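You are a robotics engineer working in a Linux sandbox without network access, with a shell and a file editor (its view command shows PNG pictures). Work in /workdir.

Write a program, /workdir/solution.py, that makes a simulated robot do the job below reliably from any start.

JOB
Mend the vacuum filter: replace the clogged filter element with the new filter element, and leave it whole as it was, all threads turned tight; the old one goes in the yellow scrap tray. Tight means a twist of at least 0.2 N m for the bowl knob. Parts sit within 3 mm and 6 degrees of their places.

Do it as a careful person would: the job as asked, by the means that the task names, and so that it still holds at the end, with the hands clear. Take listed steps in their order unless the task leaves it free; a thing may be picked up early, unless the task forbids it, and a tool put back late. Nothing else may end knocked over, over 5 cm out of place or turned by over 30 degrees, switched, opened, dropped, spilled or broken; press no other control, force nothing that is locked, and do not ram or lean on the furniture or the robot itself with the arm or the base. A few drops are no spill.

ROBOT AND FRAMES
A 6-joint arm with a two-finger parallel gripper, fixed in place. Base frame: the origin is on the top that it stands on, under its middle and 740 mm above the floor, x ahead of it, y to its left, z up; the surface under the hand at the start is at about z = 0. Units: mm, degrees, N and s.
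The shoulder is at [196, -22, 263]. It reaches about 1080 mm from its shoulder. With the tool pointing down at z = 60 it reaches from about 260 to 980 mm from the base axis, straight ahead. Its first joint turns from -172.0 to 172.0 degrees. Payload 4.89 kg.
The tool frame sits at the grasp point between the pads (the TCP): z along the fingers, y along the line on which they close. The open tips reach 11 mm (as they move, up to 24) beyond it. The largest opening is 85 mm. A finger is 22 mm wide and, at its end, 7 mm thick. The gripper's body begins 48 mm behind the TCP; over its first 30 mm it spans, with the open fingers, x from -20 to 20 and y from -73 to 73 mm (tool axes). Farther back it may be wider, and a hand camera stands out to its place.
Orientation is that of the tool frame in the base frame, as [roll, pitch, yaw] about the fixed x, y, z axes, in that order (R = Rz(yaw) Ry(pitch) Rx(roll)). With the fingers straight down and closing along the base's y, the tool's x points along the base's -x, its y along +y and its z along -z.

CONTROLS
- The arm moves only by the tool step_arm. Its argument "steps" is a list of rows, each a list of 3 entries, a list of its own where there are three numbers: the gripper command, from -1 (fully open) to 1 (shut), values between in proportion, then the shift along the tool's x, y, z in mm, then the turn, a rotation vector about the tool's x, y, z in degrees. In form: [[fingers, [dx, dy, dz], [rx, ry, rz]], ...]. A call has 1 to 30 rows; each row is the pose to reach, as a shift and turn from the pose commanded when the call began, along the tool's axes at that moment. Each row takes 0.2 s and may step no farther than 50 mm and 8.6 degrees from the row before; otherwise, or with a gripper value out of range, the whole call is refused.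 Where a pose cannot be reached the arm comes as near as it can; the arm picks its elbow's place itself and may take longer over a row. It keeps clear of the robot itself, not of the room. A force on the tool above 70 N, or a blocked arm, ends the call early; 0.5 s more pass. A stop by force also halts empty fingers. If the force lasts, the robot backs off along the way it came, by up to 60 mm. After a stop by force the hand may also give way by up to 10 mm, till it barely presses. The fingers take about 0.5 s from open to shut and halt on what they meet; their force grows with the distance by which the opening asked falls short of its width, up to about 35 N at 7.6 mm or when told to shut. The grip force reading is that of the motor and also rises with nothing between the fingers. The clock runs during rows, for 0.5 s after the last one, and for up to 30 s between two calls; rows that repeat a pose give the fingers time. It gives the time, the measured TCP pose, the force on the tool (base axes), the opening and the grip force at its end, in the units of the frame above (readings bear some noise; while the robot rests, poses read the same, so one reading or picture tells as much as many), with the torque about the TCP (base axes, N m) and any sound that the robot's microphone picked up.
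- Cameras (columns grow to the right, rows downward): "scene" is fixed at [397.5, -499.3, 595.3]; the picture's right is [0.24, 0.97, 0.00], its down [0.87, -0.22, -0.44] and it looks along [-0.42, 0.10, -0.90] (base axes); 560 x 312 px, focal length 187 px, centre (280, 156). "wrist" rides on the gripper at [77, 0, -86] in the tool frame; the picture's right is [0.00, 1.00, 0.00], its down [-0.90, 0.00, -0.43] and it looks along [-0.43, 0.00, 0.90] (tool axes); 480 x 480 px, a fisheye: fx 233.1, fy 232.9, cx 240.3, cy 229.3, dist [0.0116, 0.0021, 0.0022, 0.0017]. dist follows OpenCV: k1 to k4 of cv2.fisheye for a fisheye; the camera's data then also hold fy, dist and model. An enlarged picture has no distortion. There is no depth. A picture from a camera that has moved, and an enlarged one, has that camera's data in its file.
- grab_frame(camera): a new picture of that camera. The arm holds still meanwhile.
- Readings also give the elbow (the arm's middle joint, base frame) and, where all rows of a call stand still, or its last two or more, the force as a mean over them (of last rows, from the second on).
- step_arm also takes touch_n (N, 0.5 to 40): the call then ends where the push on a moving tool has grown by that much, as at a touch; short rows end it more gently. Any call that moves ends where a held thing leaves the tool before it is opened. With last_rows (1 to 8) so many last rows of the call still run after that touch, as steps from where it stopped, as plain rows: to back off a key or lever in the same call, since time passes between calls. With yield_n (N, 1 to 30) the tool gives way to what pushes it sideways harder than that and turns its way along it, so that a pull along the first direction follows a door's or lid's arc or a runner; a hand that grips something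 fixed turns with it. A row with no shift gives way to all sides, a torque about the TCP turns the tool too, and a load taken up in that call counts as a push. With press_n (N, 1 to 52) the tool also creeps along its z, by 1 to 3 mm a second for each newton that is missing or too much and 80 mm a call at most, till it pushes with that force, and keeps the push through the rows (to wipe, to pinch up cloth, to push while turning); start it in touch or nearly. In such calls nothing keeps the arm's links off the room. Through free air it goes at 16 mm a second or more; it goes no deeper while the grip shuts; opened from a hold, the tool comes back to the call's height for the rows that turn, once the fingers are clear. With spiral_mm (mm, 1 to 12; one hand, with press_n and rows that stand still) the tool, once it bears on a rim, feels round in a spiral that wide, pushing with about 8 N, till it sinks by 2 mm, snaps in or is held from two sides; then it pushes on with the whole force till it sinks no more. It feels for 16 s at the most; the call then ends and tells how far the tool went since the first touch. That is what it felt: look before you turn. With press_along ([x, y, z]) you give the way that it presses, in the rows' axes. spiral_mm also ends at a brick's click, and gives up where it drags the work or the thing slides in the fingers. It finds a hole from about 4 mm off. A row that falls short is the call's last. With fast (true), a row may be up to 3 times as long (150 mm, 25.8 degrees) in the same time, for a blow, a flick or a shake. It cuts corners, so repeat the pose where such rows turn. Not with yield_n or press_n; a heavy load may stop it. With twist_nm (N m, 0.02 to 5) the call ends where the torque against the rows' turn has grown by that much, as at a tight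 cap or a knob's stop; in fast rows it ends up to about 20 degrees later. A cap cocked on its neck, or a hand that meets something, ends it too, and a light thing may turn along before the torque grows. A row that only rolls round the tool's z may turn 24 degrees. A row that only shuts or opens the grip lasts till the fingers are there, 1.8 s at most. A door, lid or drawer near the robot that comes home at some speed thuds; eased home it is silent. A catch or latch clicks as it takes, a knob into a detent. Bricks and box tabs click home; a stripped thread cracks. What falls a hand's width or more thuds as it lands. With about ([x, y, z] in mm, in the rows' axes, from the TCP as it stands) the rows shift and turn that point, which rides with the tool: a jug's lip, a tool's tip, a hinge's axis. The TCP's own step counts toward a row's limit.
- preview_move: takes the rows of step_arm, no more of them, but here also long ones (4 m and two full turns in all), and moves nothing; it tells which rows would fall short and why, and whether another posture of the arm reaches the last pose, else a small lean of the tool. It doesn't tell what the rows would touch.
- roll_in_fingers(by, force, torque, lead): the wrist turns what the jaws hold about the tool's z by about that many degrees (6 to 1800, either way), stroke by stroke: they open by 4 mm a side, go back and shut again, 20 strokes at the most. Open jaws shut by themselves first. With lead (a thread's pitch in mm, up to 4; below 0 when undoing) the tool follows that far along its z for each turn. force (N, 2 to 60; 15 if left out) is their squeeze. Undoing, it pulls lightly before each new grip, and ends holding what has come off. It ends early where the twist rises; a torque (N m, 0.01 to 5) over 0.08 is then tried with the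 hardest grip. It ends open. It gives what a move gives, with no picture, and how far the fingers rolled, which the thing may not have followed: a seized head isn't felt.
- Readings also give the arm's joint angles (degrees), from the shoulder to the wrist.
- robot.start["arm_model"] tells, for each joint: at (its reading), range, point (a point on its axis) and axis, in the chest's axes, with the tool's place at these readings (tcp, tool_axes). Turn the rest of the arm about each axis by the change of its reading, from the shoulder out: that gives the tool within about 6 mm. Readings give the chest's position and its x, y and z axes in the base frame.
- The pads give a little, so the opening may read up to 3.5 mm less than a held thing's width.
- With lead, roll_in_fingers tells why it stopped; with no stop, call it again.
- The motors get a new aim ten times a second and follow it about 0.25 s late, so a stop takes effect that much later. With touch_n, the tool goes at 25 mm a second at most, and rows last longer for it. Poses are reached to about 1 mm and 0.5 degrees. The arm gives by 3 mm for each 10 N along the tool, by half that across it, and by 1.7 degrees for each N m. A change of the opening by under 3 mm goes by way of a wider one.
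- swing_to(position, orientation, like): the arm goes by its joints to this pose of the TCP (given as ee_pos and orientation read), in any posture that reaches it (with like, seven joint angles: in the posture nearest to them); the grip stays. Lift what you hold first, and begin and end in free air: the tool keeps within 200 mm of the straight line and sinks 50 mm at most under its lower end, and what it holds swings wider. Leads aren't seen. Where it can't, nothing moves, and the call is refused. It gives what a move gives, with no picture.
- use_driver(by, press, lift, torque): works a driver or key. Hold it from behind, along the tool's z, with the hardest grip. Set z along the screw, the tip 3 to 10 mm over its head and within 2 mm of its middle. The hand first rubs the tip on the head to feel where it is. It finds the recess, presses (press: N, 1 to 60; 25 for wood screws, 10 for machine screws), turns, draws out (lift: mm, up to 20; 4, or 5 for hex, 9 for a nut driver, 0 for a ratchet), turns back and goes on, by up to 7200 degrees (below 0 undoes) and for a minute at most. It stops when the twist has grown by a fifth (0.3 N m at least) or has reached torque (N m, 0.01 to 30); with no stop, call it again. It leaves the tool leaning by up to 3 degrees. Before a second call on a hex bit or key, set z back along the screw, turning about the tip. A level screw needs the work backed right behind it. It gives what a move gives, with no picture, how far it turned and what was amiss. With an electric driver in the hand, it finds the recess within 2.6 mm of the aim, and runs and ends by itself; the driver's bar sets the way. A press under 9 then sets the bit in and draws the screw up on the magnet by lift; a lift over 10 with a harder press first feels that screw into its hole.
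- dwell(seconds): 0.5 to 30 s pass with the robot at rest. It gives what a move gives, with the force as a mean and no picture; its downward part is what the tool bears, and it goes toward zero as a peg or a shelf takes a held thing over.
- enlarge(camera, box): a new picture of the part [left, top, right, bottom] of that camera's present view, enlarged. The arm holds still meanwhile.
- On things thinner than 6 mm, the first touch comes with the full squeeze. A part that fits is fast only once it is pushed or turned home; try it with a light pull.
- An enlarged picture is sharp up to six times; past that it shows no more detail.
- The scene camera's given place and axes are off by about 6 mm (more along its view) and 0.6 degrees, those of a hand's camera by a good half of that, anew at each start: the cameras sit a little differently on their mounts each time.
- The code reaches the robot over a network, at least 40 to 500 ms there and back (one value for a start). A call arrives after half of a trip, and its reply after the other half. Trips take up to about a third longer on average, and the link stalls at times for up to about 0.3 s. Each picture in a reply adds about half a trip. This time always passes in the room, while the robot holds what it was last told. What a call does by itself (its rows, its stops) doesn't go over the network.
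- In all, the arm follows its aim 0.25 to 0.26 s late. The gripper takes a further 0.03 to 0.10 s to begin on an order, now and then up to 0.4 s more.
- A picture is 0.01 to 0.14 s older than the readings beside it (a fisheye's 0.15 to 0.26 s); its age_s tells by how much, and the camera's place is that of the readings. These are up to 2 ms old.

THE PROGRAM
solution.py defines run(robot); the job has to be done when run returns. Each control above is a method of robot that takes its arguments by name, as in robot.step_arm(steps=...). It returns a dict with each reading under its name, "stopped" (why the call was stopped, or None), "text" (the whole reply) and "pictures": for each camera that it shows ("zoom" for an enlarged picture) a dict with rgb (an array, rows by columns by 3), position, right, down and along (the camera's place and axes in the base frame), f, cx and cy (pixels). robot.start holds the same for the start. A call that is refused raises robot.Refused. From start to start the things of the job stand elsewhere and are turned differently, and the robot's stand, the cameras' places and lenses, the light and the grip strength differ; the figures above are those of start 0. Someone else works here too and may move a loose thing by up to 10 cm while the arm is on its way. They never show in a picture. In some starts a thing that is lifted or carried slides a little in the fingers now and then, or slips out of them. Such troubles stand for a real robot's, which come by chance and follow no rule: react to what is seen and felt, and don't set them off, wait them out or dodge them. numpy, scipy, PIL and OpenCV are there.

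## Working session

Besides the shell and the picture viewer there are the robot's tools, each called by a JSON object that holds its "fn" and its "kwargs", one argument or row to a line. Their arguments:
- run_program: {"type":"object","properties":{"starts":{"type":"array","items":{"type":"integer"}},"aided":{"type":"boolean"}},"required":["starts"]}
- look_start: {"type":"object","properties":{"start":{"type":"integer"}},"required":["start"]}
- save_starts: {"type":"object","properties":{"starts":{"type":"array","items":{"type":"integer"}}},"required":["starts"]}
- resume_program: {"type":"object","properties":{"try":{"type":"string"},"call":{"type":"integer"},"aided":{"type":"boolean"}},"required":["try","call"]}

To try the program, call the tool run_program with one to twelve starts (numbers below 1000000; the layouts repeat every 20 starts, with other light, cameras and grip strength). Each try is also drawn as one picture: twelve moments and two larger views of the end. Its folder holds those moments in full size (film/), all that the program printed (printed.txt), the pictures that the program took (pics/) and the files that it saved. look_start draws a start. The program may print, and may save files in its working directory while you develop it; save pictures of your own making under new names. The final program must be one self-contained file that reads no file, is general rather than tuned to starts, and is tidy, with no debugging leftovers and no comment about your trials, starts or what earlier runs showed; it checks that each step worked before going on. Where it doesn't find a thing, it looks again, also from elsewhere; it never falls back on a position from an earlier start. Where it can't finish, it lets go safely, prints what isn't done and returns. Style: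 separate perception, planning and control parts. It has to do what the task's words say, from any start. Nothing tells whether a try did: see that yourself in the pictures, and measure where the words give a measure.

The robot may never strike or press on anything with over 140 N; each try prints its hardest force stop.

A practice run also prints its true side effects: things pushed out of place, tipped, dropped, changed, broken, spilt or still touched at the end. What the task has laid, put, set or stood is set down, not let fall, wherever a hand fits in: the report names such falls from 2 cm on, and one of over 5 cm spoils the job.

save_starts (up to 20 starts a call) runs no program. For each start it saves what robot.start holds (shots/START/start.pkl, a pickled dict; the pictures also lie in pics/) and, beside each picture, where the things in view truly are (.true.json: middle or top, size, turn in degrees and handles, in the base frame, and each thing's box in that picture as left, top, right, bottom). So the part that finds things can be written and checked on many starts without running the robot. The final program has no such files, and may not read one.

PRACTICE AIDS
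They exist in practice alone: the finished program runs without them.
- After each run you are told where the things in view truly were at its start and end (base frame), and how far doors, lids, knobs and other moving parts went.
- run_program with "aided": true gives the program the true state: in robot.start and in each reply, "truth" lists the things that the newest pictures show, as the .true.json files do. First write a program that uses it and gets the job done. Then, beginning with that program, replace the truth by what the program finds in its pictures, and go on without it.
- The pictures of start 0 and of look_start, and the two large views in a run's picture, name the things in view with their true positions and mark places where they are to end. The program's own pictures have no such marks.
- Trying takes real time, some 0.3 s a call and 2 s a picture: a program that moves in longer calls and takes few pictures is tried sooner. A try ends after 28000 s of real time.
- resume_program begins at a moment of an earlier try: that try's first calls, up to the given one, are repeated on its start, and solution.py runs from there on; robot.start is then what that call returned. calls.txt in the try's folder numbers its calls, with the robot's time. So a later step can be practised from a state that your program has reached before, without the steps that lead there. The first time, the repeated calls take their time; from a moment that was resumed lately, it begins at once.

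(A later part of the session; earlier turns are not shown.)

```bash
cd /workdir; cat src/d_see.py src/e_find.py
```

```text
# ======================================================================================
# Perception: pictures
# ======================================================================================

USUAL_MAT = np.array([-0.33, -0.17, 4.5])


def log_colours(rgb, blur):
    logs = np.log(cv2.GaussianBlur(rgb.astype(np.float32), (0, 0), blur) + 6.0)
    return np.dstack([logs[..., 0] - logs[..., 1], logs[..., 2] - logs[..., 1], logs.mean(axis=2)])


def mat_colour(rgb, otherwise):
    """Colour of the green bench mat, the reference that takes out the light's cast."""
    colours = log_colours(rgb, 1.0).reshape(-1, 3)
    green = (np.abs(colours - USUAL_MAT) < [0.19, 0.19, 1.0]).all(axis=1)
    return np.median(colours[green], axis=0) if green.mean() > 0.02 else otherwise


def sample(image, pixels):
    """Interpolated values of an image at an array of pixel positions; zero outside."""
    flat = np.float32(pixels).reshape(-1, 2)
    padded = np.vstack([flat, np.zeros((-len(flat) % 1024, 2), np.float32)]).reshape(-1, 1024, 2)
    values = cv2.remap(image, padded, None, cv2.INTER_LINEAR)
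    return values.reshape(-1, *image.shape[2:])[:len(flat)].reshape(*pixels.shape[:-1], *image.shape[2:])


def camera_axes(picture):
    return turn(rotvec_of(np.stack([picture["right"], picture["down"], picture["along"]], axis=1)))


class Lens:
    """Place and projection of a camera."""

    def __init__(self, picture, eye, axes):
        self.eye, self.axes = np.array(eye, float), axes
        self.focal = np.array([picture["f"], picture.get("fy", picture["f"])], float)
        self.middle = np.array([picture["cx"], picture["cy"]], float) - 0.5
        self.bend = picture["dist"] if picture.get("model") == "fisheye" else None
        self.size = np.array(picture["rgb"].shape[1::-1])

    def project(self, points):
        local = (np.asarray(points, float) - self.eye) @ self.axes
        if self.bend is None:
            return self.middle + self.focal * local[..., :2] / np.maximum(local[..., 2:], 1e-3)
        off = np.hypot(local[..., :1], local[..., 1:2]) + 1e-9
        angle = np.arctan2(off, local[..., 2:])
        bent = angle * np.polyval([*self.bend[::-1], 1.0], angle ** 2)
        return self.middle + self.focal * bent * local[..., :2] / off

    def scale(self, point):
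        """Pixels per mm at a point."""
        return float(self.focal[0] / np.linalg.norm(point - self.eye))

    def shows(self, pixels, margin=2.0):
        return ((pixels > margin) & (pixels < self.size - 1 - margin)).all(axis=-1)


class View(Lens):
    """A picture, with its colours and edges."""

    EDGE_CHANNELS = np.float32([[0.33, 0.34, 0.33], [2.0, -2.0, 0.0], [0.0, -3.0, 3.0]])

    def __init__(self, picture, eye, axes, mat):
        super().__init__(picture, eye, axes)
        self.rgb, self.mat = picture["rgb"], np.float32(mat)
        self.colours = log_colours(self.rgb, 0.8) - self.mat
        self._edges = {}

    def edges(self, blur):
        """Structure tensor of the colour steps, as a share of the brightness round them."""
        blur = round(max(blur, 1.0) * 2.0) / 2.0
        if blur not in self._edges:
            balanced = self.rgb * np.exp(-np.float32([self.mat[0], 0.0, self.mat[1]]))
            smooth = cv2.GaussianBlur(balanced @ self.EDGE_CHANNELS.T, (0, 0), blur)
            gain = 2.5 * np.hypot(blur, 1.2) / (cv2.GaussianBlur(smooth[..., 0], (0, 0), 12.0) + 6.0)
            dy, dx = (slope * gain[..., None] for slope in np.gradient(smooth, axis=(0, 1)))
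            self._edges[blur] = np.float32(np.dstack([(dx * dx).sum(2), (dx * dy).sum(2), (dy * dy).sum(2)]))
        return self._edges[blur]

    def steps(self, pixels, normals, blur):
        """Height of the colour step along the normals, and at right angles to them."""
        xx, xy, yy = np.moveaxis(sample(self.edges(blur), pixels), -1, 0)
        nx, ny = np.float32(normals[..., 0]), np.float32(normals[..., 1])
        across = np.maximum(xx * nx * nx + 2.0 * xy * nx * ny + yy * ny * ny, 0.0)
        return np.sqrt(across), np.sqrt(np.maximum(xx + yy - across, 0.0))


# ======================================================================================
# Perception: matching a part's shape to pictures
# ======================================================================================

GLIMPSED, RECOGNISED, CERTAIN = 0.24, 0.34, 0.45     # grades of likeness
VIEW_ERRORS = 0.7 * np.array([(x, y, 0.0) for x, y in product(range(-2, 3), repeat=2) if abs(x * y) < 4])


def disc_points(pose, radius, count):
    """Points spread evenly over a disc round a pose's centre, square to its axis."""
    index = np.arange(count) + 0.5
    return pose.centre + (radius * np.sqrt(index / count) * heading(137.5 * index)).T @ pose.axes[:, :2].T


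def first_hits(part, eye, rays):
    """Where rays in the part's own axes meet it: distance, and the colour found there."""
    nearest = np.full(len(rays), np.inf)
    colours = np.full(len(rays), None, object)
    flat = np.maximum((rays[:, :2] ** 2).sum(1), 1e-12)
    closest = -(rays[:, :2] @ eye[:2]) / flat
    climb = np.where(np.abs(rays[:, 2]) < 1e-9, 1e-9, rays[:, 2])
    for drum in part.drums:
        inside = closest ** 2 - (eye[:2] @ eye[:2] - drum.radius ** 2) / flat
        half = np.sqrt(np.maximum(inside, 0.0))
        ends = np.sort([(drum.bottom - eye[2]) / climb, (drum.top - eye[2]) / climb], axis=0)
        enter, leave = np.maximum(closest - half, ends[0]), np.minimum(closest + half, ends[1])
        hit = (inside > 0.0) & (enter < leave) & (enter < nearest)
        nearest[hit] = enter[hit]
        colours[hit] = np.where(ends[0] > closest - half, drum.face, drum.side)[hit]
    return nearest, colours


def outline(part, pose, eye, spacing):
    """Points and directions of the edges that a part shows to an eye."""
    axes, foot = pose.axes, pose.centre - pose.axis * part.height / 2.0
    eye = axes.T @ (eye - foot)
    points, tangents = [], []
    for radius, z in part.rims:
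        c, s = heading(np.linspace(0.0, 360.0, max(10, int(6.3 * radius / spacing)), endpoint=False))
        points.append(np.stack([radius * c, radius * s, np.full_like(c, z)], axis=1))
        tangents.append(np.stack([-s, c, np.zeros_like(c)], axis=1))
    for drum in part.drums:
        if np.hypot(*eye[:2]) > 1.3 * drum.radius and drum.top - drum.bottom > 5.0:
            half = np.degrees(np.arccos(drum.radius / np.hypot(*eye[:2])))
            heights = np.arange(drum.bottom + spacing / 2.0, drum.top, spacing)
            for angle in (bearing(eye) - half, bearing(eye) + half):
                points.append(np.array([at(drum.radius * heading(angle), z) for z in heights]).reshape(-1, 3))
                tangents.append(np.tile(UP, (len(heights), 1)))
    points, tangents = np.vstack(points), np.vstack(tangents)
    ranges = np.linalg.norm(points - eye, axis=1)
    seen = part.clear | (first_hits(part, eye, (points - eye) / ranges[:, None])[0] > ranges - 0.7)
    return foot + points[seen] @ axes.T, tangents[seen] @ axes.T


def surface(part, pose, eye):
    """Points spread over the visible surface, grouped by their colour."""
    axes, foot = pose.axes, pose.centre - pose.axis * part.height / 2.0
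    eye = axes.T @ (eye - foot)
    sight = Pose(UP * part.height / 2.0, UP * part.height / 2.0 - eye)
    sight.axis = sight.axis / np.linalg.norm(sight.axis)
    rays = disc_points(sight, part.reach, 110) - eye
    ranges, colours = first_hits(part, eye, rays)
    hit = np.isfinite(ranges)
    points, colours = eye + rays[hit] * ranges[hit, None], colours[hit]
    solid = np.hypot(points[:, 0], points[:, 1]) > part.bore
    return {colour: foot + points[solid & (colours == colour)] @ axes.T for colour in set(colours[solid])}


def edge_normals(view, points, tangents):
    along = view.project(points + 0.1 * tangents) - view.project(points)
    length = np.linalg.norm(along, axis=1, keepdims=True) + 1e-9
    return along[:, ::-1] * [-1.0, 1.0] / length, length[:, 0] / (0.1 * view.scale(points.mean(0)))


def shifted_pixels(view, points, shifts):
    """Pixels of the points under each of many small shifts."""
    base = view.project(points)
    slopes = np.stack([view.project(points + step) - base for step in np.eye(3)])
    return np.float32(base + np.tensordot(shifts, slopes, 1))


def likeness(view, part, pose, shifts=np.zeros((1, 3)), slack=0.5):
    """How well edges and colours in the view agree with a pose (0 to 1), for each shift."""
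    points, tangents = outline(part, pose, view.eye, max(2.0, part.radius / 5.0))
    normals, lengths = edge_normals(view, points, tangents)
    across, along = view.steps(shifted_pixels(view, points, shifts), normals, slack * view.scale(pose.centre))
    faintest, gain = (0.05, 1.35) if part.clear else (0.12, 1.0)
    edges = gain * (np.maximum(across - along, 0.0) / (across + faintest)) @ lengths / lengths.sum()
    fits, weights = [], []
    for colour, spots in surface(part, pose, view.eye).items():
        fits.append(colour.fit(sample(view.colours, shifted_pixels(view, spots, shifts))).mean(axis=1))
        weights.append(np.sqrt(len(spots)))
    return edges * np.average(np.array(fits) + 0.1, axis=0, weights=weights) / 1.1 if fits else 0.0 * edges


def edge_offsets(view, part, pose, reach):
    """Outline points, their normals in the picture, and how far off the nearest edge lies."""
    points, tangents = outline(part, pose, view.eye, 1.2)
    normals, lengths = edge_normals(view, points, tangents)
    scale = view.scale(pose.centre)
    pixels = view.project(points)
    offsets = np.linspace(-1.0, 1.0, 25) * max(reach * scale, 2.0)
    across, along = view.steps(pixels[:, None] + offsets[:, None] * normals[:, None], normals[:, None],
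                               0.25 * scale)
    strength = np.maximum(across - along, 0.0)
    peak = (across[:, 1:-1] >= across[:, :-2]) & (across[:, 1:-1] > across[:, 2:])
    merit = strength / (strength + 0.1) * np.exp(-0.7 * (offsets / offsets[-1]) ** 2)
    best = (merit[:, 1:-1] * peak).argmax(axis=1) + 1
    rows = np.arange(len(points))
    left, middle, right = (across[rows, best + i] for i in (-1, 0, 1))
    fine = np.clip(0.5 * (left - right) / np.minimum(left - 2.0 * middle + right, -1e-9), -0.5, 0.5)
    weights = merit[rows, best] * peak[rows, best - 1] * lengths * view.shows(pixels)
    return points, normals / scale, (offsets[best] + fine * (offsets[1] - offsets[0])) / scale, weights


def refine(views, part, prior, give=(5.0, 5.0, 1.5), sway=2.0, reach=2.5):
    """Fit a pose to the edges. Give (mm) and sway (degrees) tell how far the prior may be off."""
    pose, total = Pose(prior.centre, prior.axis), np.zeros(6)
    stiffness = np.diag(1.0 / np.r_[give, np.radians(np.broadcast_to(sway, 3))] ** 2)
    for search in np.geomspace(reach, 0.8, 6):
        normal, pull = stiffness.copy(), -stiffness @ total
        for view in views:
            points, normals, offsets, weights = edge_offsets(view, part, pose, search)
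            moves = [*np.eye(3), *(np.cross(axis, points - pose.centre) for axis in np.eye(3))]
            base = view.project(points)
            slopes = np.stack([((view.project(points + 0.01 * move) - base) * normals).sum(1) / 0.01
                               for move in moves], axis=1)
            noise = 0.5 + 2.0 / view.scale(pose.centre)
            weights = weights / (1.0 + (offsets / (0.4 * search)) ** 2) / noise ** 2
            normal += slopes.T @ (slopes * weights[:, None])
            pull += slopes.T @ (offsets * weights)
        total += np.linalg.solve(normal, pull)
        pose = Pose(prior.centre + total[:3], turn(np.degrees(total[3:])) @ prior.axis)
    scores = [likeness(view, part, pose, VIEW_ERRORS).max() for view in views]
    return Pose(pose.centre, pose.axis, float(np.mean(scores)), tuple(views))


def best_of(poses):
    return max(poses, key=lambda pose: pose.score)


def best_shift(views, part, pose, span):
    """The pose, moved level by up to span to where it suits the views best."""
    step = max(min(part.radius / 8.0, 2.5), 0.6)
    ticks = np.arange(-round(span / step), round(span / step) + 1) * step
    shifts = np.array([(x, y, 0.0) for x in ticks for y in ticks if np.hypot(x, y) <= span + 1.0])
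    scores = np.mean([likeness(view, part, pose, shifts, 0.5 * step) for view in views], axis=0)
    return Pose(pose.centre + shifts[scores.argmax()], pose.axis, float(scores.max()))


def settle(views, part, guess, give):
    """Refine a resting pose whose height is known to within give."""
    sway = (2.0, 2.0, 20.0) if part.rest_near(guess.tilt) % 180.0 else 1.0
    return refine(views, part, guess, (5.0, 5.0, give), sway, reach=min(1.0 + part.radius / 8.0, 3.5))


def confirm(views, part, expected, span, give=1.5):
    """Pose of a part that should rest as expected, within span of the expected place."""
    return settle(views, part, best_shift(views, part, expected, span), give)


def distinct_rests(part):
    """The resting tilts that differ in outline."""
    return [tilt for tilt in part.rests if tilt <= 90.0 or not (part.reversible or part.clear)]


def resting_poses(part, xy, floor, tilt):
    around = 180 if tilt == 90.0 and (part.reversible or part.clear) else 360
    for direction in range(0, around, 12 if tilt == 90.0 else 45) if tilt % 180.0 else [0.0]:
        c, s = heading(tilt)
        yield Pose(at(xy, floor + part.depth_below_centre(tilt)), at(s * heading(direction), c))


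def closed_end_first(views, part, pose):
    """Point a clear bowl's axis at its closed end: two walls tint the view more than one."""
    evidence = 0.0
    for view in views:
        for sign in (1.0, -1.0):
            end, other = (pose.centre + side * (part.height / 2.0 - 1.0) * pose.axis for side in (sign, -sign))
            rays = disc_points(Pose(end, pose.axis), 0.8 * part.radius, 150) - view.eye
            beyond = view.eye + rays * ((other - view.eye) @ pose.axis / (rays @ pose.axis))[:, None]
            rays = rays[np.linalg.norm(beyond - other, axis=1) > part.radius]
            if len(rays):
                tint = np.median(sample(view.colours, view.project(view.eye + rays))[:, 1])
                area = np.sum(np.abs(rays @ pose.axis) / np.linalg.norm(rays, axis=1))
                evidence += sign * area * np.clip(tint - 0.107, -0.025, 0.025)
    return Pose(pose.centre, pose.axis if evidence >= 0.0 else -pose.axis, pose.score)


def recognise(views, part, xy, floor, span, give=1.5):
    """Best pose of a part that rests in any way at about the given height, within span of xy."""
    found = []
    for tilt in distinct_rests(part):
        guesses = [best_shift(views, part, pose, span) for pose in resting_poses(part, xy, floor, tilt)]
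        for guess in sorted(guesses, key=lambda pose: -pose.score)[:3]:
            guess = closed_end_first(views, part, guess) if part.clear else guess
            found.append(settle(views, part, guess, give))
    return best_of(found)


def recognise_resting(views, part, xy, floors):
    """Best pose of a part near xy, set exactly on one of the floors if it is close to it."""
    pose = best_of(recognise(views, part, xy, floor, 14.0, give=3.0) for floor in floors)
    lowest = pose.centre[2] - part.depth_below_centre(part.rest_near(pose.tilt))
    off = min((lowest - floor for floor in floors), key=abs)
    return settle(views, part, Pose(pose.centre - off * UP, pose.axis), 0.3) if abs(off) < 3.5 else pose


def solve_mount(sightings, height):
    """Correction of the hand camera's mount, from several sightings of one fixed point.

    Each sighting is an uncorrected lens and the place where that lens saw the point.
    """
    def misses(values):
        result = [values[:3] / 3.0, values[3:6] / 0.3]
        for lens, seen in sightings:
            local = lens.axes.T @ (seen - lens.eye)
            miss = lens.eye + lens.axes @ (values[:3] + turn(values[3:6]) @ local) - at(values[6:], height)
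            ray = (seen - lens.eye) / np.linalg.norm(local)
            result.append((miss - 0.92 * (miss @ ray) * ray) / (np.linalg.norm(local) / 1000.0))
        return np.concatenate(result)

    start = np.r_[np.zeros(6), np.mean([seen[:2] for _, seen in sightings], axis=0)]
    values = optimize.least_squares(misses, start, loss="soft_l1", f_scale=2.0).x
    return values[:6], values[6:], float(np.abs(misses(values)[6:]).max())


# ======================================================================================
# Perception: finding things in wide pictures
# ======================================================================================

CELL = 3.0
GRID = np.stack(np.meshgrid(np.arange(-300.0, 960.0, CELL), np.arange(-960.0, 960.0, CELL), indexing="ij"), -1)


def colours_at(view, points):
    """Colours that a view shows at the points, and whether it shows them at all."""
    pixels = view.project(points)
    return sample(view.colours, pixels), view.shows(pixels)


def colours_on_level(view, z):
    return colours_at(view, np.dstack([GRID, np.full(GRID.shape[:2], z)]))


def over_mat(view, points):
    """Which points the view sees bare mat behind; nothing can stand in those places."""
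    colours, shown = colours_at(view, points)
    return shown & (MAT.fit(colours) > 0.3)


def cell_of(xy):
    return tuple(np.clip(np.round((xy[:2] - GRID[0, 0]) / CELL).astype(int), 0, np.array(GRID.shape[:2]) - 1))


def depth_inside(cells):
    """For each cell of a region, how far it is to the region's border."""
    return ndimage.distance_transform_edt(cells) * CELL


def bare_cells(view):
    """Cells of the grid that show bare mat."""
    bare = over_mat(view, np.dstack([GRID, np.zeros(GRID.shape[:2])]))
    labels, _ = ndimage.label(ndimage.binary_opening(ndimage.binary_closing(bare), iterations=3))
    return (labels > 0) & (np.bincount(labels.ravel())[labels] * CELL ** 2 > 10000.0)


def bench_cells(view, widest=280.0):
    """Cells that show the mat or something small on it, not the floor, a wall or the leaflet."""
    return depth_inside(depth_inside(~bare_cells(view)) < widest / 2.0) > widest / 2.0


def on_mat(view, xy, radius):
    """Share of a circle round xy that shows bare mat."""
    return over_mat(view, np.array([at(xy + radius * heading(angle), 0.0) for angle in range(0, 360, 10)])).mean()


def patches(view, colour, z, least):
    """Bench positions of the connected patches of a colour that cover at least an area."""
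    colours, shown = colours_on_level(view, z)
    labels, _ = ndimage.label(shown & (colour.fit(colours) > 0.3))
    areas = np.bincount(labels.ravel()) * CELL ** 2
    return [GRID[labels == label] for label in np.argsort(-areas)[:40] if label and areas[label] >= least]


def find_tray(view, tolerance=22.0):
    """The yellow tray, by the outline of its rim."""
    for patch in patches(view, YELLOW, TRAY_TOP - 3.0, 0.4 * np.prod(TRAY_SIZE)):
        centre, size, angle = cv2.minAreaRect(np.float32(patch))
        if np.abs(np.sort(size)[::-1] - TRAY_SIZE).max() < tolerance and on_mat(view, centre, 125.0) > 0.2:
            return Footprint(np.array(centre), angle + (0.0 if size[0] > size[1] else 90.0))
    return None


def find_head(view):
    """The filter head, by its two blue hose fittings."""
    spots = [patch.mean(axis=0) for patch in patches(view, BLUE, 25.0, 25.0)]
    pairs = [Footprint((one + two) / 2.0, bearing(one - two)) for one, two in combinations(spots, 2)
             if abs(distance(one, two) - FITTING_SPAN) < 12.0]
    pairs = [pair for pair in pairs if on_mat(view, pair.xy, 105.0) > 0.35 > on_mat(view, pair.xy, 45.0)]
    return max(pairs, key=lambda pair: on_mat(view, pair.xy, 105.0), default=None)


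def candidates(view, part):
    """Places on the bench where a blob of the part's colours and shape stands out, each with a merit."""
    colours, shown = colours_on_level(view, min(part.height, 2.0 * part.radius) * 0.7)
    not_mat = 1.0 - 0.8 * MAT.fit(colours)
    fits = [colour.fit(colours) for colour in {c for drum in part.drums for c in (drum.side, drum.face)}]
    size = max(part.radius, 0.4 * part.height) / CELL
    contrast = np.zeros(shown.shape)
    for fit in [*fits, np.max(fits, axis=0)]:
        match = np.float32(np.where(shown, fit * not_mat, 0.5))
        inner, outer = (cv2.GaussianBlur(match, (0, 0), share * size) for share in (0.6, 1.5))
        contrast = np.maximum(contrast, (inner - outer) * ndimage.binary_erosion(shown, iterations=3))
    peaks = (contrast == ndimage.maximum_filter(contrast, int(2.0 * size) + 3)) & (contrast > 0.12)
    peaks &= bench_cells(view)
    found = []
    for merit, xy in zip(contrast[peaks], GRID[peaks]):
        shape = best_of(best_shift([view], part, pose, 14.0) for tilt in distinct_rests(part)
                        for pose in list(resting_poses(part, xy, 3.0, tilt))[::2]).score
        found.append((merit * shape * (0.6 + on_mat(view, xy, 45.0) + on_mat(view, xy, 150.0)), xy))
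    return found
```

```bash
cd /workdir; cat my/build.sh my/sab.py my/P.py my/sum.py my/lg.sh my/ed.py; ls my | head -80; ls runs | tail -15; cat my/dev.py
```

```text
#!/bin/bash
cd /workdir; cat src/*.py > solution.py; for f in "$@"; do cat my/$f.py >> solution.py; done; python3 -m pyflakes solution.py 2>/dev/null | head; python3 -c "import solution"
DEV.update(p={'*':0.22},salt=1)
"""dev: load the source modules into one namespace, plus dataset helpers"""
import sys,glob,time,itertools
sys.path.insert(0,'/workdir/my')
from ds import load,tile
exec(compile(''.join(open(f).read() for f in sorted(glob.glob('/workdir/src/*.py'))),'/workdir/my/all.py','exec'))
open('/workdir/my/all.py','w').write(''.join(open(f).read() for f in sorted(glob.glob('/workdir/src/*.py'))))
np.set_printoptions(precision=2,suppress=True,linewidth=200)
KEY={'knobb':(KNOB,'bowl knob'),'rings':(RING,'sealing ring'),'bowlf':(BOWL,'filter bowl'),'plateb':(BAFFLE,'baffle plate'),'elementc':(OLD_ELEMENT,'clogged filter element'),'elementn':(NEW_ELEMENT,'new filter element')}
def runs(pattern):
    for run,g in itertools.groupby(load(pattern),key=lambda d:d['file'].split('/')[3]): yield run,list(g)
def draw(view,part,pose,col=(255,255,0),im=None):
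    im=view.rgb.copy() if im is None else im
    P,_=outline(part,pose,view.eye,1.5)
    for u,v in view.project(P): cv2.circle(im,(int(round(u*4)),int(round(v*4))),3,col,-1,shift=2)
    return im
C0=turn(rotvec_of(np.array([[0,1,0],[-.9033,0,-.4291],[-.4291,0,.9033]]).T)); E0=np.array([76.76,0,-86.43])
def mkview(d,mat,m=np.zeros(6)):
    R=Rotation.from_euler('xyz',d['ori'],degrees=True).as_matrix()
    return View(d['pic'],d['pos']+R@(E0+C0@m[:3]),R@C0@turn(m[3:]),mat)
def calib(g,verbose=False):
    mat=mat_colour(g[0]['pic']['rgb']); S=[]
    for d in g:
        if not d['tag'].startswith('cal'): continue
        v=mkview(d,mat); c=np.array(d['truth']['bowl knob']['centre'])
        p=recognise([v],KNOB,c[:2],128,12,[0.],give=5.)
        p=refine([v],KNOB,standing(KNOB,p.centre,p.centre[2]-9),(3,3,5),.2,reach=1.5)
        S.append((v,p.centre))
    if not S: return mat,None,None,None
    m,xy,worst=solve_mount(S,137.)
    r=[]
    for v,seen in S:
        local=v.axes.T@(seen-v.eye); miss=v.eye+v.axes@(m[:3]+turn(m[3:])@local)-at(xy,137); ray=(seen-v.eye)/np.linalg.norm(local)
        r.append([*(v.axes.T@(miss-(miss@ray)*ray))[:2],miss@ray])
    return mat,m,xy-c[:2],np.array(r)
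def V(d): return View(d['pic'],*d['place'],d['mat'])
def show(pattern,cols=4,size=380,n=16,skip=0):
    D=load(pattern)[skip:skip+n]; tile([d['pic']['rgb'] for d in D],cols,size,labels=[d['file'].split('/')[-1][:-4] for d in D])
import sys,glob,re,collections,numpy as np
for d in sorted(sum((glob.glob('/workdir/runs/'+(a if '_' in a else a+'_start*')) for a in sys.argv[1:]),[]),key=lambda d:(d.split('/')[-1][:3],int(d.split('start')[1]))):
    try: L=open(d+'/log.txt').read().split('\n')
    except Exception: print(d,'no log'); continue
    print(d.split('/')[-1],'spirals',sum('spiral_mm' in l for l in L),[l for l in L if l.startswith('END')])
    out=[]
    for i,l in enumerate(L):
        if l.startswith('SABOTAGE'): m=re.match(r"SABOTAGE \('(\w+).*'(\w+)'\).*\[(.*)\]",l); out.append(f'\n    {i} DROP {m[1]} {m[2]} z{m[3].split()[-1]}:')
        elif l.startswith('!!'):
            t=re.sub(r"!! [\d.]+ (\w+) \w+\(.(.*).\) ?",r'\1:\2',l)
            if 'slipped' not in t or not any('SABOTAGE' in x for x in L[i-2:i]): out.append(f'[{i} {t[:60]}]')
        elif re.match('>+ shift',l): m=re.search(r'shift (\w+).* l(-?\d+) held.* rl(-?\d+)',l); out.append(f'shift-{m[1]}({m[2]}>{m[3]})')
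        elif re.match('>+ put_aside',l): out.append('aside')
        elif re.match('<+ search',l) and i>60: m=re.search(r'search (\w+).* t(\d+) s([\d.]+) (err\[.*\] true tilt \d+)?',l); out.append(f'found-{m[1]} t{m[2]} s{m[3]}'+(f' E{np.linalg.norm(np.array(m[4][4:].split("]")[0].split(),float)):.0f} tt{m[4].split()[-1]}' if m[4] else '')+';')
        elif 'REFUSED' in l: out.append(l[:80])
        elif 'passed its limit' in l: out.append(f'[{i} FORCE]')
    if out: print('   ',' '.join(out))
#!/bin/bash
# compact log
grep -v "^  #[0-9]* [0-9.]* [0-9]*  p.*j7 [-0-9.]* $" $1/log.txt | grep -v "preview ok" | cut -c1-${2:-230} | sed 's/o\[[^]]*\] //; s/; the commanded pose is now the measured one//'
def sub(f,a,b,n=1):
    f='/workdir/src/'+f if '/' not in f else f
    s=open(f).read(); assert s.count(a)>=1,(f,a); assert n==0 or s.count(a)==n,(f,a,s.count(a)); open(f,'w').write(s.replace(a,b))
P.py
all.py
build.sh
cal.pkl
collect.py
colstat.py
dev.py
dims.py
ds.py
ed.py
held.py
held_src.txt
leantest.py
lg.sh
lib0.py
ortho.py
proto.py
rec.py
sab.py
scenes_a.png
scenes_b.png
sheet.py
sum.py
t.py
tossdata.py
v.png
wr_a.png
wr_b.png
018_start6
018_start8
018_start9
020_start12
020_start14
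020_start17
020_start19
020_start20
020_start21
020_start22
020_start23
020_start27
020_start30
020_start5
020_start6


import pickle as _pk, traceback as _tb, time as _time
np.set_printoptions(precision=1,suppress=True,linewidth=200)
DEV=dict(drops={})
_NAME={'knob':'bowl knob','sealing ring':'sealing ring','bowl':'filter bowl','baffle plate':'baffle plate','clogged element':'clogged filter element','new element':'new filter element','rod':'filter head'}
def log(*a):
    with open('log.txt','a') as f: print(*a,file=f)
class Spy:
    """development only: logs calls, keeps labelled pictures"""
    def __init__(s, robot):
        s._r=robot; s.start=robot.start; s.Refused=robot.Refused; s.n=0; s.T={}; s.last=robot.start; s.stack=['start']; s.job=None
        s._truth(robot.start)
    def _truth(s,o):
        if o.get('truth') is not None:
            s.now={t['name']:t for t in o['truth']}; s.T.update(s.now)
        elif 'now' not in s.__dict__: s.now={}
    def __getattr__(s,name):
        def f(**k):
            drop=_sabotage(s,k) if name=='step_arm' else None
            if drop:
                s._r.step_arm(steps=drop); s.n+=1; k=dict(steps=[[1.,[0,0,0],[0,0,0]]])
            try: o=getattr(s._r,name)(**k)
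            except s.Refused as e: log('  REFUSED',name,e); raise
            s.n+=1; s._truth(o)
            if name=='preview_move': log(f"  #{s.n} preview",'SHORT '+o['text'][:150].replace('\n',' ') if 'fall short' in o['text'] else 'ok')
            elif 'ee_pos' in o:
                s.last=o
                skip=('time','ee_pos','orientation','force','ft_torque','finger_gap','grip_force','joint','chest','elbow','mean force')
                ex=' | '.join(l for l in o['text'].split('\n') if not l.startswith(skip))
                ex=ex.replace("the force on the tool changed by as much as was asked; the commanded pose now lies on the row's line, as far along as the tool got",'TOUCH')
                kk={a:b for a,b in k.items() if a not in('steps','position','orientation','like')}
                log(f"  #{s.n} {o['time']} {name if name!='step_arm' else len(k['steps'])} {kk or ''} p{o['ee_pos']} o{o['orientation']} F{o.get('mean force',o['force'])} Tz{o['ft_torque'][2]} gap{o['finger_gap']} j7 {o['joint angles'][6]} {ex}")
            for c,p in o.get('pictures',{}).items():
                cam=s.job.scout.camera
                _pk.dump(dict(pic=p,cam=c,truth=dict(s.T),now=list(s.now),tag=s.stack[-1],pos=s.last['ee_pos'],ori=s.last['orientation'],gap=s.last['finger_gap'],place=cam.place,mat=cam.mat),open(f'd{s.n:03d}_{s.stack[-1]}.pkl','wb'))
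            return o
        return f
def _sabotage(s,k):
    arm,h=s.job.arm,s.job.handler
    if not DEV.get('p') or not arm.held_width or 'touch_n' in k or 'press_n' in k or len(k['steps'])<4: return None
    if 'rng' not in s.__dict__: s.rng=np.random.default_rng(int(s.start['pictures']['scene']['rgb'].sum())+DEV['salt']); s.done=set()
    phase=next((x.split('_')[0] for x in s.stack if x.startswith(('take_off','scrap','fit'))),'')
    key=(h.part.name,phase)
    if key in s.done: return None
    lifting=np.abs(np.array(k['steps'][-1][1][:2])).max()<5
    if lifting and s.rng.random()>0.25: return None
    s.done.add(key)
    if s.rng.random()>DEV['p'].get(h.part.name.split()[0],DEV['p'].get('*',0)): return None
    i=int(s.rng.integers(0,len(k['steps']))); f=float(np.clip(1-2*(arm.gap+12)/85,-1,1))
    rows=[list(r) for r in k['steps'][:i+2]]
    for r in rows[i:]: r[0]=f
    rows=(rows+[rows[-1]]*2)[:30]
    log('SABOTAGE',key,'row',i,'of',len(k['steps']),arm.aim+arm.aim_axes@rows[i][1])
    return rows
def _err(spy,part,pose):
    t=spy.T.get(_NAME[part.name])
    if not t or 'centre' not in t: return ''
    return f"err{pose.centre-np.array(t['centre'])} true tilt {t['tilt']}"+('' if t['name'] in spy.now else ' STALE')
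def _show(x):
    if isinstance(x,Part): return x.name
    if isinstance(x,Pose): return f"P{x.centre} t{x.tilt:.0f} s{x.score:.2f}"
    if isinstance(x,Hand): return f"H{x.position} y{x.yaw:.0f} l{x.lean:.0f}"
    if isinstance(x,Grasp): return f"G({_show(x.hand)} held{x.held.centre} w{x.width:.0f}/{x.opening:.0f} rl{x.release_lean:.0f} {'direct' if x.direct else 'shift'} m{x.merit:.0f})"
    if isinstance(x,Placing): return f"L({_show(x.hand)} t{x.pose.tilt:.0f} m{x.merit:.0f})"
    if isinstance(x,(list,View)): return '..'
    if isinstance(x,float): return f'{x:.1f}'
    return str(x)
_SPY=[None]
def _wrap(cls,name):
    fn=getattr(cls,name)
    def w(self,*a,**k):
        spy=_SPY[0]; part=next((x for x in a if isinstance(x,Part)),None) or getattr(self,'part',None)
        spy.stack.append(name+('_'+part.name.split()[0] if part else '')); d=len(spy.stack)
        if cls is Job: log('>'*d,name,*map(_show,a))
        try: r=fn(self,*a,**k)
        except Exception as e:
            if not hasattr(e,'_seen'): e._seen=1; log('!!',spy.last['time'],name,repr(e), '' if isinstance(e,Trouble) else _tb.format_exc())
            raise
        finally: spy.stack.pop()
        if cls is not Job:
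            x=''
            if isinstance(r,Pose) and part: x=_err(spy,part,r)
            if name in('on_rod','calibrate','find_filter') and 'filter head' in spy.T: x+=f" headerr{self.bench.head.xy-spy.T['filter head']['centre'][:2]}"
            if name=='seat': x=f'foot {self.foot:.1f}'
            if name=='close_on': x=f'held {self.grasp.held.centre} gap {self.arm.gap}'
            log('<'*d,name,*(_show(v) for v in a if isinstance(v,Part)),'->',_show(r),x)
        return r
    setattr(cls,name,w)
for _n in('find_filter','find_tray','calibrate','on_rod','inspect','search','recheck','take_overview'): _wrap(Scout,_n)
for _n in('thread_on','choose_grasp','choose_spot','close_on','set_down','seat','tighten','unscrew'): _wrap(Handler,_n)
for _n in('survey','take_off','scrap','fit','shift','put_aside'): _wrap(Job,_n)
_sm=solve_mount
def solve_mount(*a):
    r=_sm(*a); log('   mount',*r); return r
_rec=recognise
def recognise(views,part,xy,floor,span,give=1.5):
    r=_rec(views,part,xy,floor,span,give); log('   rec',len(views),part.name,xy,floor,_show(r)); return r
def run(robot):
    spy=_SPY[0]=Spy(robot); job=spy.job=Job(spy); t0=_time.time()
    try: job.run()
    except Exception: log(_tb.format_exc()); print('CRASH',_tb.format_exc()[-300:])
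    log('TRUTH',{k:(v['centre'],v.get('tilt')) for k,v in spy.T.items() if k in _NAME.values()})
    log('END',spy.last['time'],'real',round(_time.time()-t0))
```

```bash
cd /workdir; python3 my/sum.py 020; ls runs/020_start5 | head -120 | tr '\n' ' '; grep -n "TRUTH" runs/020_start5/log.txt | cut -c1-600
```

```text
020_start5 spirals 0 ['END 448.5 real 497']
    [89 set_down:the part slipped out of the fingers] [140 search:the bowl was not found] [151 close_on:the fingers met something on the way to the bowl] [165 close_on:the fingers met something on the way to the bowl] [179 close_on:the fingers met something on the way to the bowl] [193 close_on:the fingers met something on the way to the bowl]
020_start6 spirals 1 ['END 897.4 real 878']
    
    75 DROP sealing take z186.9: found-sealing t1 s0.89 E1 tt0; found-new t1 s0.61 E1 tt0; shift-new(-9>-9) [235 recheck:the baffle plate is no longer where it was] found-baffle t0 s0.72 E1 tt0; 
    280 DROP bowl fit z121.3: found-bowl t1 s0.62 E1 tt0; [329 thread_on:the part slipped out of the fingers] found-sealing t0 s0.89 E1 tt0;
020_start12 spirals 1 ['END 875.7 real 821']
    
    40 DROP knob take z187.5: shift-knob(-46>44) shift-knob(-46>44) 
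    142 DROP bowl take z205.7: found-bowl t1 s0.59 E1 tt0; 
    177 DROP baffle take z121.1: found-baffle t1 s0.72 E1 tt0; 
    233 DROP new fit z225.6: found-new t1 s0.67 E1 tt0;
020_start14 spirals 0 ['END 689.0 real 712']
    
    88 DROP bowl take z229.7: found-bowl t1 s0.66 E1 tt0; [185 recheck:the baffle plate is no longer where it was] found-baffle t1 s0.72 E1 tt0;
020_start17 spirals 2 ['END 810.2 real 804']
    
    64 DROP sealing take z187.1: found-sealing t91 s0.81 E1 tt90; shift-sealing(-30>46) 
    122 DROP bowl take z229.5: found-bowl t1 s0.59 E1 tt0; 
    288 DROP sealing fit z105.8: found-sealing t1 s0.89 E1 tt0;
020_start19 spirals 0 ['END 1213.1 real 991']
    
    50 DROP knob take z187.4: found-knob t180 s0.71 E1 tt180; shift-knob(-46>44) shift-knob(-46>44) 
    128 DROP sealing take z187.1: found-sealing t0 s0.90 E0 tt0; 
    254 DROP baffle fit z192.1: found-baffle t179 s0.77 E2 tt180; shift-baffle(0>24) shift-baffle(-46>46) found-baffle t179 s0.77 E1 tt180; shift-baffle(0>-24) shift-baffle(0>0) shift-baffle(0>0) [377 recheck:the baffle plate is no longer where it was] found-baffle t179 s0.75 E1 tt180; shift-baffle(0>-24) shift-baffle(0>0) shift-baffle(0>0) shift-baffle(0>0) shift-baffle(0>0) shift-baffle(0>0) [520 fit:the baffle plate could not be stood up] shift-baffle(0>0) shift-baffle(46>-46) [558 close_on:the fingers met something on the way to the baffle ] shift-baffle(46>-46) [574 recheck:the baffle plate is no longer where it was] shift-baffle(46>-46) found-baffle t179 s0.78 E1 tt180; shift-baffle(0>24) shift-baffle(-46>46) found-baffle t179 s0.76 E1 tt180; shift-baffle(0>-24) shift-baffle(46>-46) [693 recheck:the baffle plate is no longer where it was]
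020_start20 spirals 1 ['END 860.5 real 839']
    
    112 DROP baffle take z191.9: found-baffle t0 s0.73 E0 tt0; 
    146 DROP clogged scrap z226.4: found-clogged t92 s0.68 E1 tt90; shift-clogged(0>0) [192 recheck:the new element is no longer where it was] found-new t0 s0.63 E1 tt0; 
    283 DROP sealing fit z187.8: found-sealing t0 s0.91 E1 tt0; 
    330 DROP knob fit z188.7: found-knob t179 s0.71 E1 tt180; shift-knob(-46>44) shift-knob(-46>44)
020_start21 spirals 0 ['END 778.5 real 838']
    
    64 DROP sealing take z68.: found-sealing t0 s0.90 E1 tt0; 
    99 DROP bowl take z205.: found-bowl t91 s0.66 E0 tt90; shift-bowl(-46>44) 
    200 DROP new fit z225.5: found-new t90 s0.74 E1 tt90; shift-new(-46>44) [263 recheck:the baffle plate is no longer where it was] found-baffle t0 s0.73 E1 tt0;
020_start22 spirals 1 ['END 626.5 real 642']
    
    135 DROP clogged scrap z166.5: found-clogged t1 s0.78 E0 tt0; shift-clogged(0>0) 
    230 DROP bowl fit z228.9: found-bowl t91 s0.73 E3 tt90; shift-bowl(0>0) shift-bowl(-46>44) [289 set_down:the arm was stopped on its way] [295 inspect:the arm was stopped on its way] [298 on_rod:the arm was stopped on its way] [301 on_rod:the arm was stopped on its way] [304 on_rod:the arm was stopped on its way]
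020_start23 spirals 3 ['END 781.3 real 814']
    
    225 DROP sealing fit z187.5: found-sealing t0 s0.89 E0 tt0;
020_start27 spirals 1 ['END 789.5 real 796']
    
    64 DROP sealing take z186.6: found-sealing t0 s0.89 E0 tt0; shift-new(-18>-18) 
    257 DROP sealing fit z187.3: found-sealing t91 s0.79 E1 tt90; shift-sealing(-30>46) [320 recheck:the knob is no longer where it was] found-knob t0 s0.69 E1 tt0;
020_start30 spirals 0 ['END 899.1 real 833']
    
    179 DROP new fit z120.9: found-new t1 s0.67 E2 tt0; [199 recheck:the new element is no longer where it was] found-new t0 s0.64 E2 tt0; shift-new(-9>-9)
calls.txt d002_find_filter.pkl d004_calibrate.pkl d006_calibrate.pkl d008_calibrate.pkl d010_calibrate.pkl d012_calibrate.pkl d014_take_overview.pkl d016_search_new.pkl d017_search_new.pkl d019_inspect_new.pkl d021_inspect_new.pkl d023_take_overview.pkl d025_on_rod_knob.pkl d027_on_rod_knob.pkl d044_inspect_knob.pkl d046_inspect_knob.pkl d049_take_overview.pkl d051_on_rod_sealing.pkl d064_inspect_sealing.pkl d066_inspect_sealing.pkl d069_take_overview.pkl d071_on_rod_bowl.pkl d084_take_overview.pkl d086_on_rod_bowl.pkl d088_search_bowl.pkl d089_search_bowl.pkl d090_search_bowl.pkl d091_search_bowl.pkl d092_search_bowl.pkl d094_inspect_bowl.pkl d096_inspect_bowl.pkl d098_search_bowl.pkl d099_search_bowl.pkl d100_search_bowl.pkl d102_inspect_bowl.pkl d104_inspect_bowl.pkl d107_search_bowl.pkl d108_search_bowl.pkl d109_search_bowl.pkl d110_search_bowl.pkl d111_search_bowl.pkl d112_search_bowl.pkl d114_inspect_bowl.pkl d116_inspect_bowl.pkl d118_search_bowl.pkl d119_search_bowl.pkl d120_search_bowl.pkl d122_search_bowl.pkl d123_search_bowl.pkl d124_search_bowl.pkl d125_search_bowl.pkl d127_inspect_bowl.pkl d129_inspect_bowl.pkl d131_take_overview.pkl d133_on_rod_bowl.pkl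 d142_take_overview.pkl d144_on_rod_bowl.pkl d153_take_overview.pkl d155_on_rod_bowl.pkl d164_take_overview.pkl d166_on_rod_bowl.pkl film film.png log.txt pics printed.txt solution.py 199:TRUTH {'filter head': ([116.0, -479.0, 72.0], 0), 'new filter element': ([220.0, -441.0, 28.0], 0), 'baffle plate': ([116.0, -479.0, 104.0], 2), 'filter bowl': ([109.0, -478.0, 106.0], 20), 'sealing ring': ([83.0, -612.0, 6.0], 0), 'bowl knob': ([239.0, -540.0, 9.0], 0), 'clogged filter element': ([118.0, -479.0, 69.0], 2)}
```

```bash
cd /workdir; cat my/ds.py; my/lg.sh runs/020_start5 200 | sed -n '38,90p'
```

```text
import glob,pickle,re,numpy as np,cv2
def load(pattern):
    out=[]
    for f in sorted(glob.glob('/workdir/runs/'+pattern),key=lambda f:(f.split('/')[3][:3],int(re.search(r'start(\d+)',f).group(1)),f)):
        d=pickle.load(open(f,'rb')); d['file']=f; d['start']=int(re.search(r'start(\d+)',f).group(1)); out.append(d)
    return out
def tile(ims,cols,size=None,out='/workdir/my/v.png',labels=None):
    if size: ims=[cv2.resize(i,(size,int(size*i.shape[0]/i.shape[1])),interpolation=cv2.INTER_AREA) for i in ims]
    h=max(i.shape[0] for i in ims);w=max(i.shape[1] for i in ims)
    W=np.zeros((h*((len(ims)+cols-1)//cols),w*cols,3),np.uint8)
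    for k,i in enumerate(ims):
        i=np.ascontiguousarray(i)
        if labels: cv2.putText(i,str(labels[k]),(3,13),0,.45,(255,255,0),1)
        W[(k//cols)*h:(k//cols)*h+i.shape[0],(k%cols)*w:(k%cols)*w+i.shape[1]]=i
    cv2.imwrite(out,W[...,::-1])
<<< choose_spot bowl -> L(H[  60.  -708.    67.3] y90 l0 t0 m38) 
  #75 299.9 8 {'touch_n': 5.0} p[116.8, -478.8, 108.0] F[-0.7, 0.2, -0.2] Tz-0.02 gap79.2 j7 0.2 
<<< close_on bowl -> None held [ 0.3  0.  30.2] gap 56.0
  #79 305.6 13  p[110.2, -512.0, 228.8] F[0.3, -0.1, -0.1] Tz-0.01 gap0.0 j7 -1.1 stopped in row 3: the held thing left the tool
!! 305.6 set_down Trouble('the part slipped out of the fingers') 
  #82 311.1 dwell {'seconds': 2.0} p[110.8, -511.8, 276.8] F[0.02, -0.05, -0.18] Tz0.0 gap79.4 j7 -1.1 
>> take_off bowl
<<< take_overview -> None 
<<< on_rod bowl -> None  headerr[0.5 0.3]
   rec 1 bowl [  84. -471.] 40.0 P[ 108.9 -470.6   69. ] t87 s0.39
   rec 1 bowl [ 561. -825.] 0.0 P[ 578.4 -825.8   28.4] t90 s0.12
   rec 1 bowl [-192. -753.] 0.0 P[-211.3 -738.5   28.6] t90 s0.15
   rec 1 bowl [-291. -843.] 0.0 P[-286.2 -850.6   28.4] t91 s0.11
   rec 2 bowl [ 108.9 -470.6   69. ] 40.0 P[ 115.8 -471.1   67.6] t90 s0.27
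   rec 2 bowl [ 108.9 -470.6   69. ] 10.0 P[ 118.3 -467.9   40.9] t91 s0.29
<<<< inspect bowl -> P[ 118.  -467.5   38.4] t91 s0.28 err[  9.    9.5 -67.6] true tilt 19
   rec 1 bowl [  72. -456.] 40.0 P[  95.5 -467.2   81.9] t1 s0.29
   rec 1 bowl [225. 129.] 0.0 P[241.  149.7  37.7] t0 s0.09
   rec 2 bowl [  95.5 -467.2   81.9] 40.0 P[  91.1 -472.2   78.6] t1 s0.20
   rec 2 bowl [  95.5 -467.2   81.9] 10.0 P[  97.3 -477.4   38.9] t90 s0.19
<<<< inspect bowl -> P[  91.2 -472.2   78. ] t1 s0.20 err[-17.8   4.8 -28. ] true tilt 19
   rec 1 bowl [  93. -453.] 40.0 P[ 117.  -462.8   64.8] t90 s0.39
   rec 1 bowl [ 555. -147.] 0.0 P[ 575.2 -139.5   28.8] t90 s0.15
   rec 1 bowl [ 561. -801.] 0.0 P[ 578.  -814.9   28.4] t90 s0.16
   rec 1 bowl [ 318. -222.] 0.0 P[ 341.3 -221.2   28. ] t91 s0.06
   rec 1 bowl [189. 129.] 0.0 P[198.9 148.8  27.9] t90 s0.12
   rec 2 bowl [ 117.  -462.8   64.8] 40.0 P[ 114.3 -470.    68.6] t90 s0.29
   rec 2 bowl [ 117.  -462.8   64.8] 10.0 P[ 122.1 -466.3   38.1] t91 s0.28
<<<< inspect bowl -> P[ 114.2 -469.9   68.4] t90 s0.29 err[  5.2   7.1 -37.6] true tilt 19
   rec 1 bowl [  69. -513.] 10.0 P[  68.7 -506.4   37. ] t90 s0.23
   rec 1 bowl [ -42. -696.] 0.0 P[ -62.1 -681.2   28. ] t90 s0.07
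   rec 1 bowl [  36. -585.] 0.0 P[  21.3 -596.9   28.9] t91 s0.32
   rec 1 bowl [ 102. -441.] 40.0 P[ 124.9 -448.1   68.2] t90 s0.17
   rec 1 bowl [ 168. -504.] 10.0 P[ 158.  -481.4   38.3] t90 s0.14
   rec 2 bowl [  21.3 -596.9   28.9] 0.0 P[  34.5 -602.    29.1] t90 s0.02
   rec 2 bowl [  21.3 -596.9   28.9] 6.0 P[  36.7 -596.9   34.6] t90 s0.02
<<<< inspect bowl -> P[  37.  -597.1   34.4] t90 s0.02 err[ -72.  -120.1  -71.6] true tilt 19
!! 383.2 search Trouble('the bowl was not found') 
>> take_off bowl
<<< take_overview -> None 
<<< on_rod bowl -> P[ 116.8 -475.3   78.9] t1 s0.25 err[  7.8   1.7 -27.1] true tilt 19 headerr[0.5 0.2]
<<< choose_spot bowl -> L(H[  60.  -708.    67.3] y90 l0 t0 m38) 
  #137 396.1 8 {'touch_n': 5.0} p[115.9, -480.2, 147.2] F[-0.2, 0.4, 2.6] Tz0.04 gap79.7 j7 0.3 stopped in row 2: TOUCH
!! 396.1 close_on Trouble('the fingers met something on the way to the bowl') 
  #140 401.2 dwell {'seconds': 2.0} p[116.1, -479.9, 195.1] F[0.04, 0.05, 0.07] Tz-0.03 gap78.8 j7 0.1 
>> take_off bowl
<<< take_overview -> None 
<<< on_rod bowl -> P[ 116.8 -477.9   79.6] t0 s0.25 err[  7.8  -0.9 -26.4] true tilt 19 headerr[0.2 0.3]
<<< choose_spot bowl -> L(H[  60.  -708.    67.3] y90 l0 t0 m38) 
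  #148 411.4 8 {'touch_n': 5.0} p[116.4, -480.0, 146.7] F[1.1, -0.8, 3.4] Tz-0.01 gap79.5 j7 0.5 stopped in row 2: TOUCH
!! 411.4 close_on Trouble('the fingers met something on the way to the bowl') 
  #151 416.5 dwell {'seconds': 2.0} p[117.0, -479.5, 193.1] F[0.23, -0.02, 0.09] Tz-0.02 gap79.2 j7 0.1 
>> take_off bowl
```

```bash
cd /workdir; sed -n '270,306p' runs/020_start22/log.txt | cut -c1-330; grep -h "SHORT" runs/020_start*/log.txt | cut -c1-220 | sed 's/#[0-9]* //; s/[0-9]\+/N/g' | sort | uniq -c | sort -rn | head
```

```text
<<< choose_grasp bowl -> G(H[ 272.  -249.8   33.2] y113 l-46 held[0. 0. 7.] w57/79 rl44 shift m113) 
  #231 589.0 12  p[459.9, -309.6, 388.7] o[-179.7, 0.2, 126.7] F[0.7, 0.2, -0.7] Tz0.0 gap85.2 j7 0.4 
<<< take_overview -> None 
  #233 preview SHORT would fall short: row 7, 8, 9, 10, 11, 12 (row 7: the arm would meet the robot's body; short by 25.0 mm and 4.0 degrees; no clear posture reaches the 
  #234 preview SHORT would fall short: row 7, 8, 9, 10, 11, 12 (row 7: the arm would meet the robot's body; short by 18.0 mm and 3.0 degrees; no clear posture reaches the 
  #235 preview SHORT would fall short: row 13 (row 13: the arm would meet the robot's body; short by 26.0 mm and 0.0 degrees; no clear posture reaches the last pose from h
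  #236 preview SHORT would fall short: row 11, 12, 13 (row 11: the arm would meet the robot's body; short by 26.0 mm and 0.0 degrees; another posture of the arm reaches th
  #237 preview ok
<<< choose_spot bowl -> L(H[ 307.1 -348.    43. ] y180 l44 t0 m34) 
>>> shift bowl G(H[ 272.  -249.8   33.2] y113 l-46 held[0. 0. 7.] w57/79 rl44 shift m113) L(H[ 307.1 -348.    43. ] y180 l44 t0 m34)
  #238 595.5 12  p[294.3, -301.5, 87.8] o[179.9, -45.6, 112.9] F[-0.7, -0.7, -0.3] Tz0.01 gap79.2 j7 -2.7 
<<<< recheck bowl -> P[ 270.2 -245.2   27.9] t88 s0.60 err[ 0.2 -2.2 -1.1] true tilt 90
  #240 597.4 1  p[290.9, -294.5, 79.6] o[179.9, -45.5, 112.9] F[-0.1, 0.2, -0.2] Tz0.01 gap79.2 j7 -2.8 
  #241 601.1 14 {'touch_n': 5.0} p[271.6, -250.4, 33.5] o[179.9, -45.4, 112.9] F[0.3, 0.0, 0.9] Tz0.03 gap79.2 j7 -3.1 
  #242 602.8 1  p[271.7, -250.5, 33.6] o[179.9, -45.4, 112.9] F[-0.05, 0.02, 0.14] Tz-0.01 gap56.8 j7 -3.1 
<<<< close_on bowl -> None held [-0.2  0.   7.8] gap 56.8
  #243 607.2 18  p[306.1, -348.0, 86.6] o[-179.8, 44.5, 180.0] F[-0.4, -0.5, -0.7] Tz0.01 gap56.8 j7 -103.3 
  #244 611.1 30 {'touch_n': 3.0} p[305.6, -348.1, 46.1] o[-179.9, 44.4, 179.9] F[0.1, -0.9, 0.4] Tz0.01 gap56.8 j7 -103.2 stopped in row 16: TOUCH
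  #245 612.3 1  p[305.6, -348.1, 46.0] o[-179.9, 44.4, 179.9] F[-0.35, -0.01, -0.04] Tz-0.01 gap79.0 j7 -103.2 
  #246 614.2 7  p[269.9, -348.0, 82.1] o[-179.9, 44.4, 179.9] F[0.6, 0.2, -0.5] Tz0.0 gap79.0 j7 -111.5 out of reach, approached as far as the arm can: row 5 (row 5: the arm would meet the robot's body; short by 6.0 mm and 0.0 degrees)
!! 614.2 set_down Trouble('the arm was stopped on its way') 
  #247 615.2 1  p[270.0, -348.0, 82.0] o[-179.9, 44.4, 179.9] F[0.02, -0.14, -0.03] Tz-0.01 gap79.0 j7 -111.4 
  #248 616.2 7  p[268.8, -347.7, 83.0] o[-179.9, 44.4, 179.9] F[0.4, -0.3, 0.1] Tz-0.03 gap79.0 j7 -111.7 out of reach, approached as far as the arm can: row 1 (row 1: the arm would meet the robot's body; short by 10.0 mm and 0.0 degrees)
  #249 619.1 dwell {'seconds': 2.0} p[268.8, -347.6, 82.9] o[-179.9, 44.4, 179.9] F[-0.02, 0.12, -0.28] Tz-0.01 gap79.0 j7 -111.7 
>> fit bowl
  #250 620.6 17  p[268.8, -347.6, 82.8] o[-179.9, 44.4, 179.9] F[-0.1, -0.7, 0.0] Tz0.01 gap85.2 j7 -111.7 out of reach, approached as far as the arm can: row 1 (row 1: the arm would meet the robot's body; short by 34.0 mm and 0.0 degrees)
!! 620.6 inspect Trouble('the arm was stopped on its way') 
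>> fit bowl
  #251 621.6 14  p[268.8, -347.6, 82.9] o[-179.9, 44.4, 179.9] F[0.5, 0.4, -0.2] Tz0.0 gap85.2 j7 -111.7 out of reach, approached as far as the arm can: row 1 (row 1: the arm would meet the robot's body; short by 36.0 mm and 0.0 degrees)
!! 621.6 on_rod Trouble('the arm was stopped on its way') 
>> fit bowl
  #252 622.6 14  p[268.8, -347.6, 82.9] o[-179.9, 44.4, 179.9] F[-0.5, 0.0, 0.3] Tz0.02 gap85.2 j7 -111.7 out of reach, approached as far as the arm can: row 1 (row 1: the arm would meet the robot's body; short by 36.0 mm and 0.0 degrees)
!! 622.6 on_rod Trouble('the arm was stopped on its way') 
>> fit bowl
  #253 623.7 14  p[268.8, -347.6, 82.9] o[-179.9, 44.4, 179.9] F[0.0, -0.2, 0.7] Tz-0.02 gap85.2 j7 -111.7 out of reach, approached as far as the arm can: row 1 (row 1: the arm would meet the robot's body; short by 35.0 mm and 0.0 degrees)
!! 623.7 on_rod Trouble('the arm was stopped on its way') 
  #254 626.5 10  p[269.7, -348.0, 280.4] o[-179.9, 44.3, 179.9] F[0.2, -0.2, 1.2] Tz-0.02 gap85.2 j7 -111.4 
     13   preview SHORT would fall short: row N, N (row N: the arm would meet the robot's body; short by N.N mm and N.N degrees; no clear posture reaches the last pose fr
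      2   preview SHORT would fall short: row N, N, N, N, N, N (row N: the arm would meet the robot's body; short by N.N mm and N.N degrees; no clear posture reaches the 
      2   preview SHORT would fall short: row N (row N: the arm would meet the robot's body; short by N.N mm and N.N degrees; no clear posture reaches the last pose from h
      1   preview SHORT would fall short: row N, N, N, N, N, N (row N: the arm would meet the robot's body; short by N.N mm and N.N degrees; no clear posture reaches the
      1   preview SHORT would fall short: row N, N, N, N, N (row N: the arm would meet the robot's body; short by N.N mm and N.N degrees; no clear posture reaches the last p
      1   preview SHORT would fall short: row N, N, N (row N: the arm would meet the robot's body; short by N.N mm and N.N degrees; another posture of the arm reaches th
      1   preview SHORT would fall short: row N (row N: the arm would meet the robot's body; short by N.N mm and N.N degrees; no clear posture reaches the last pose from he
```

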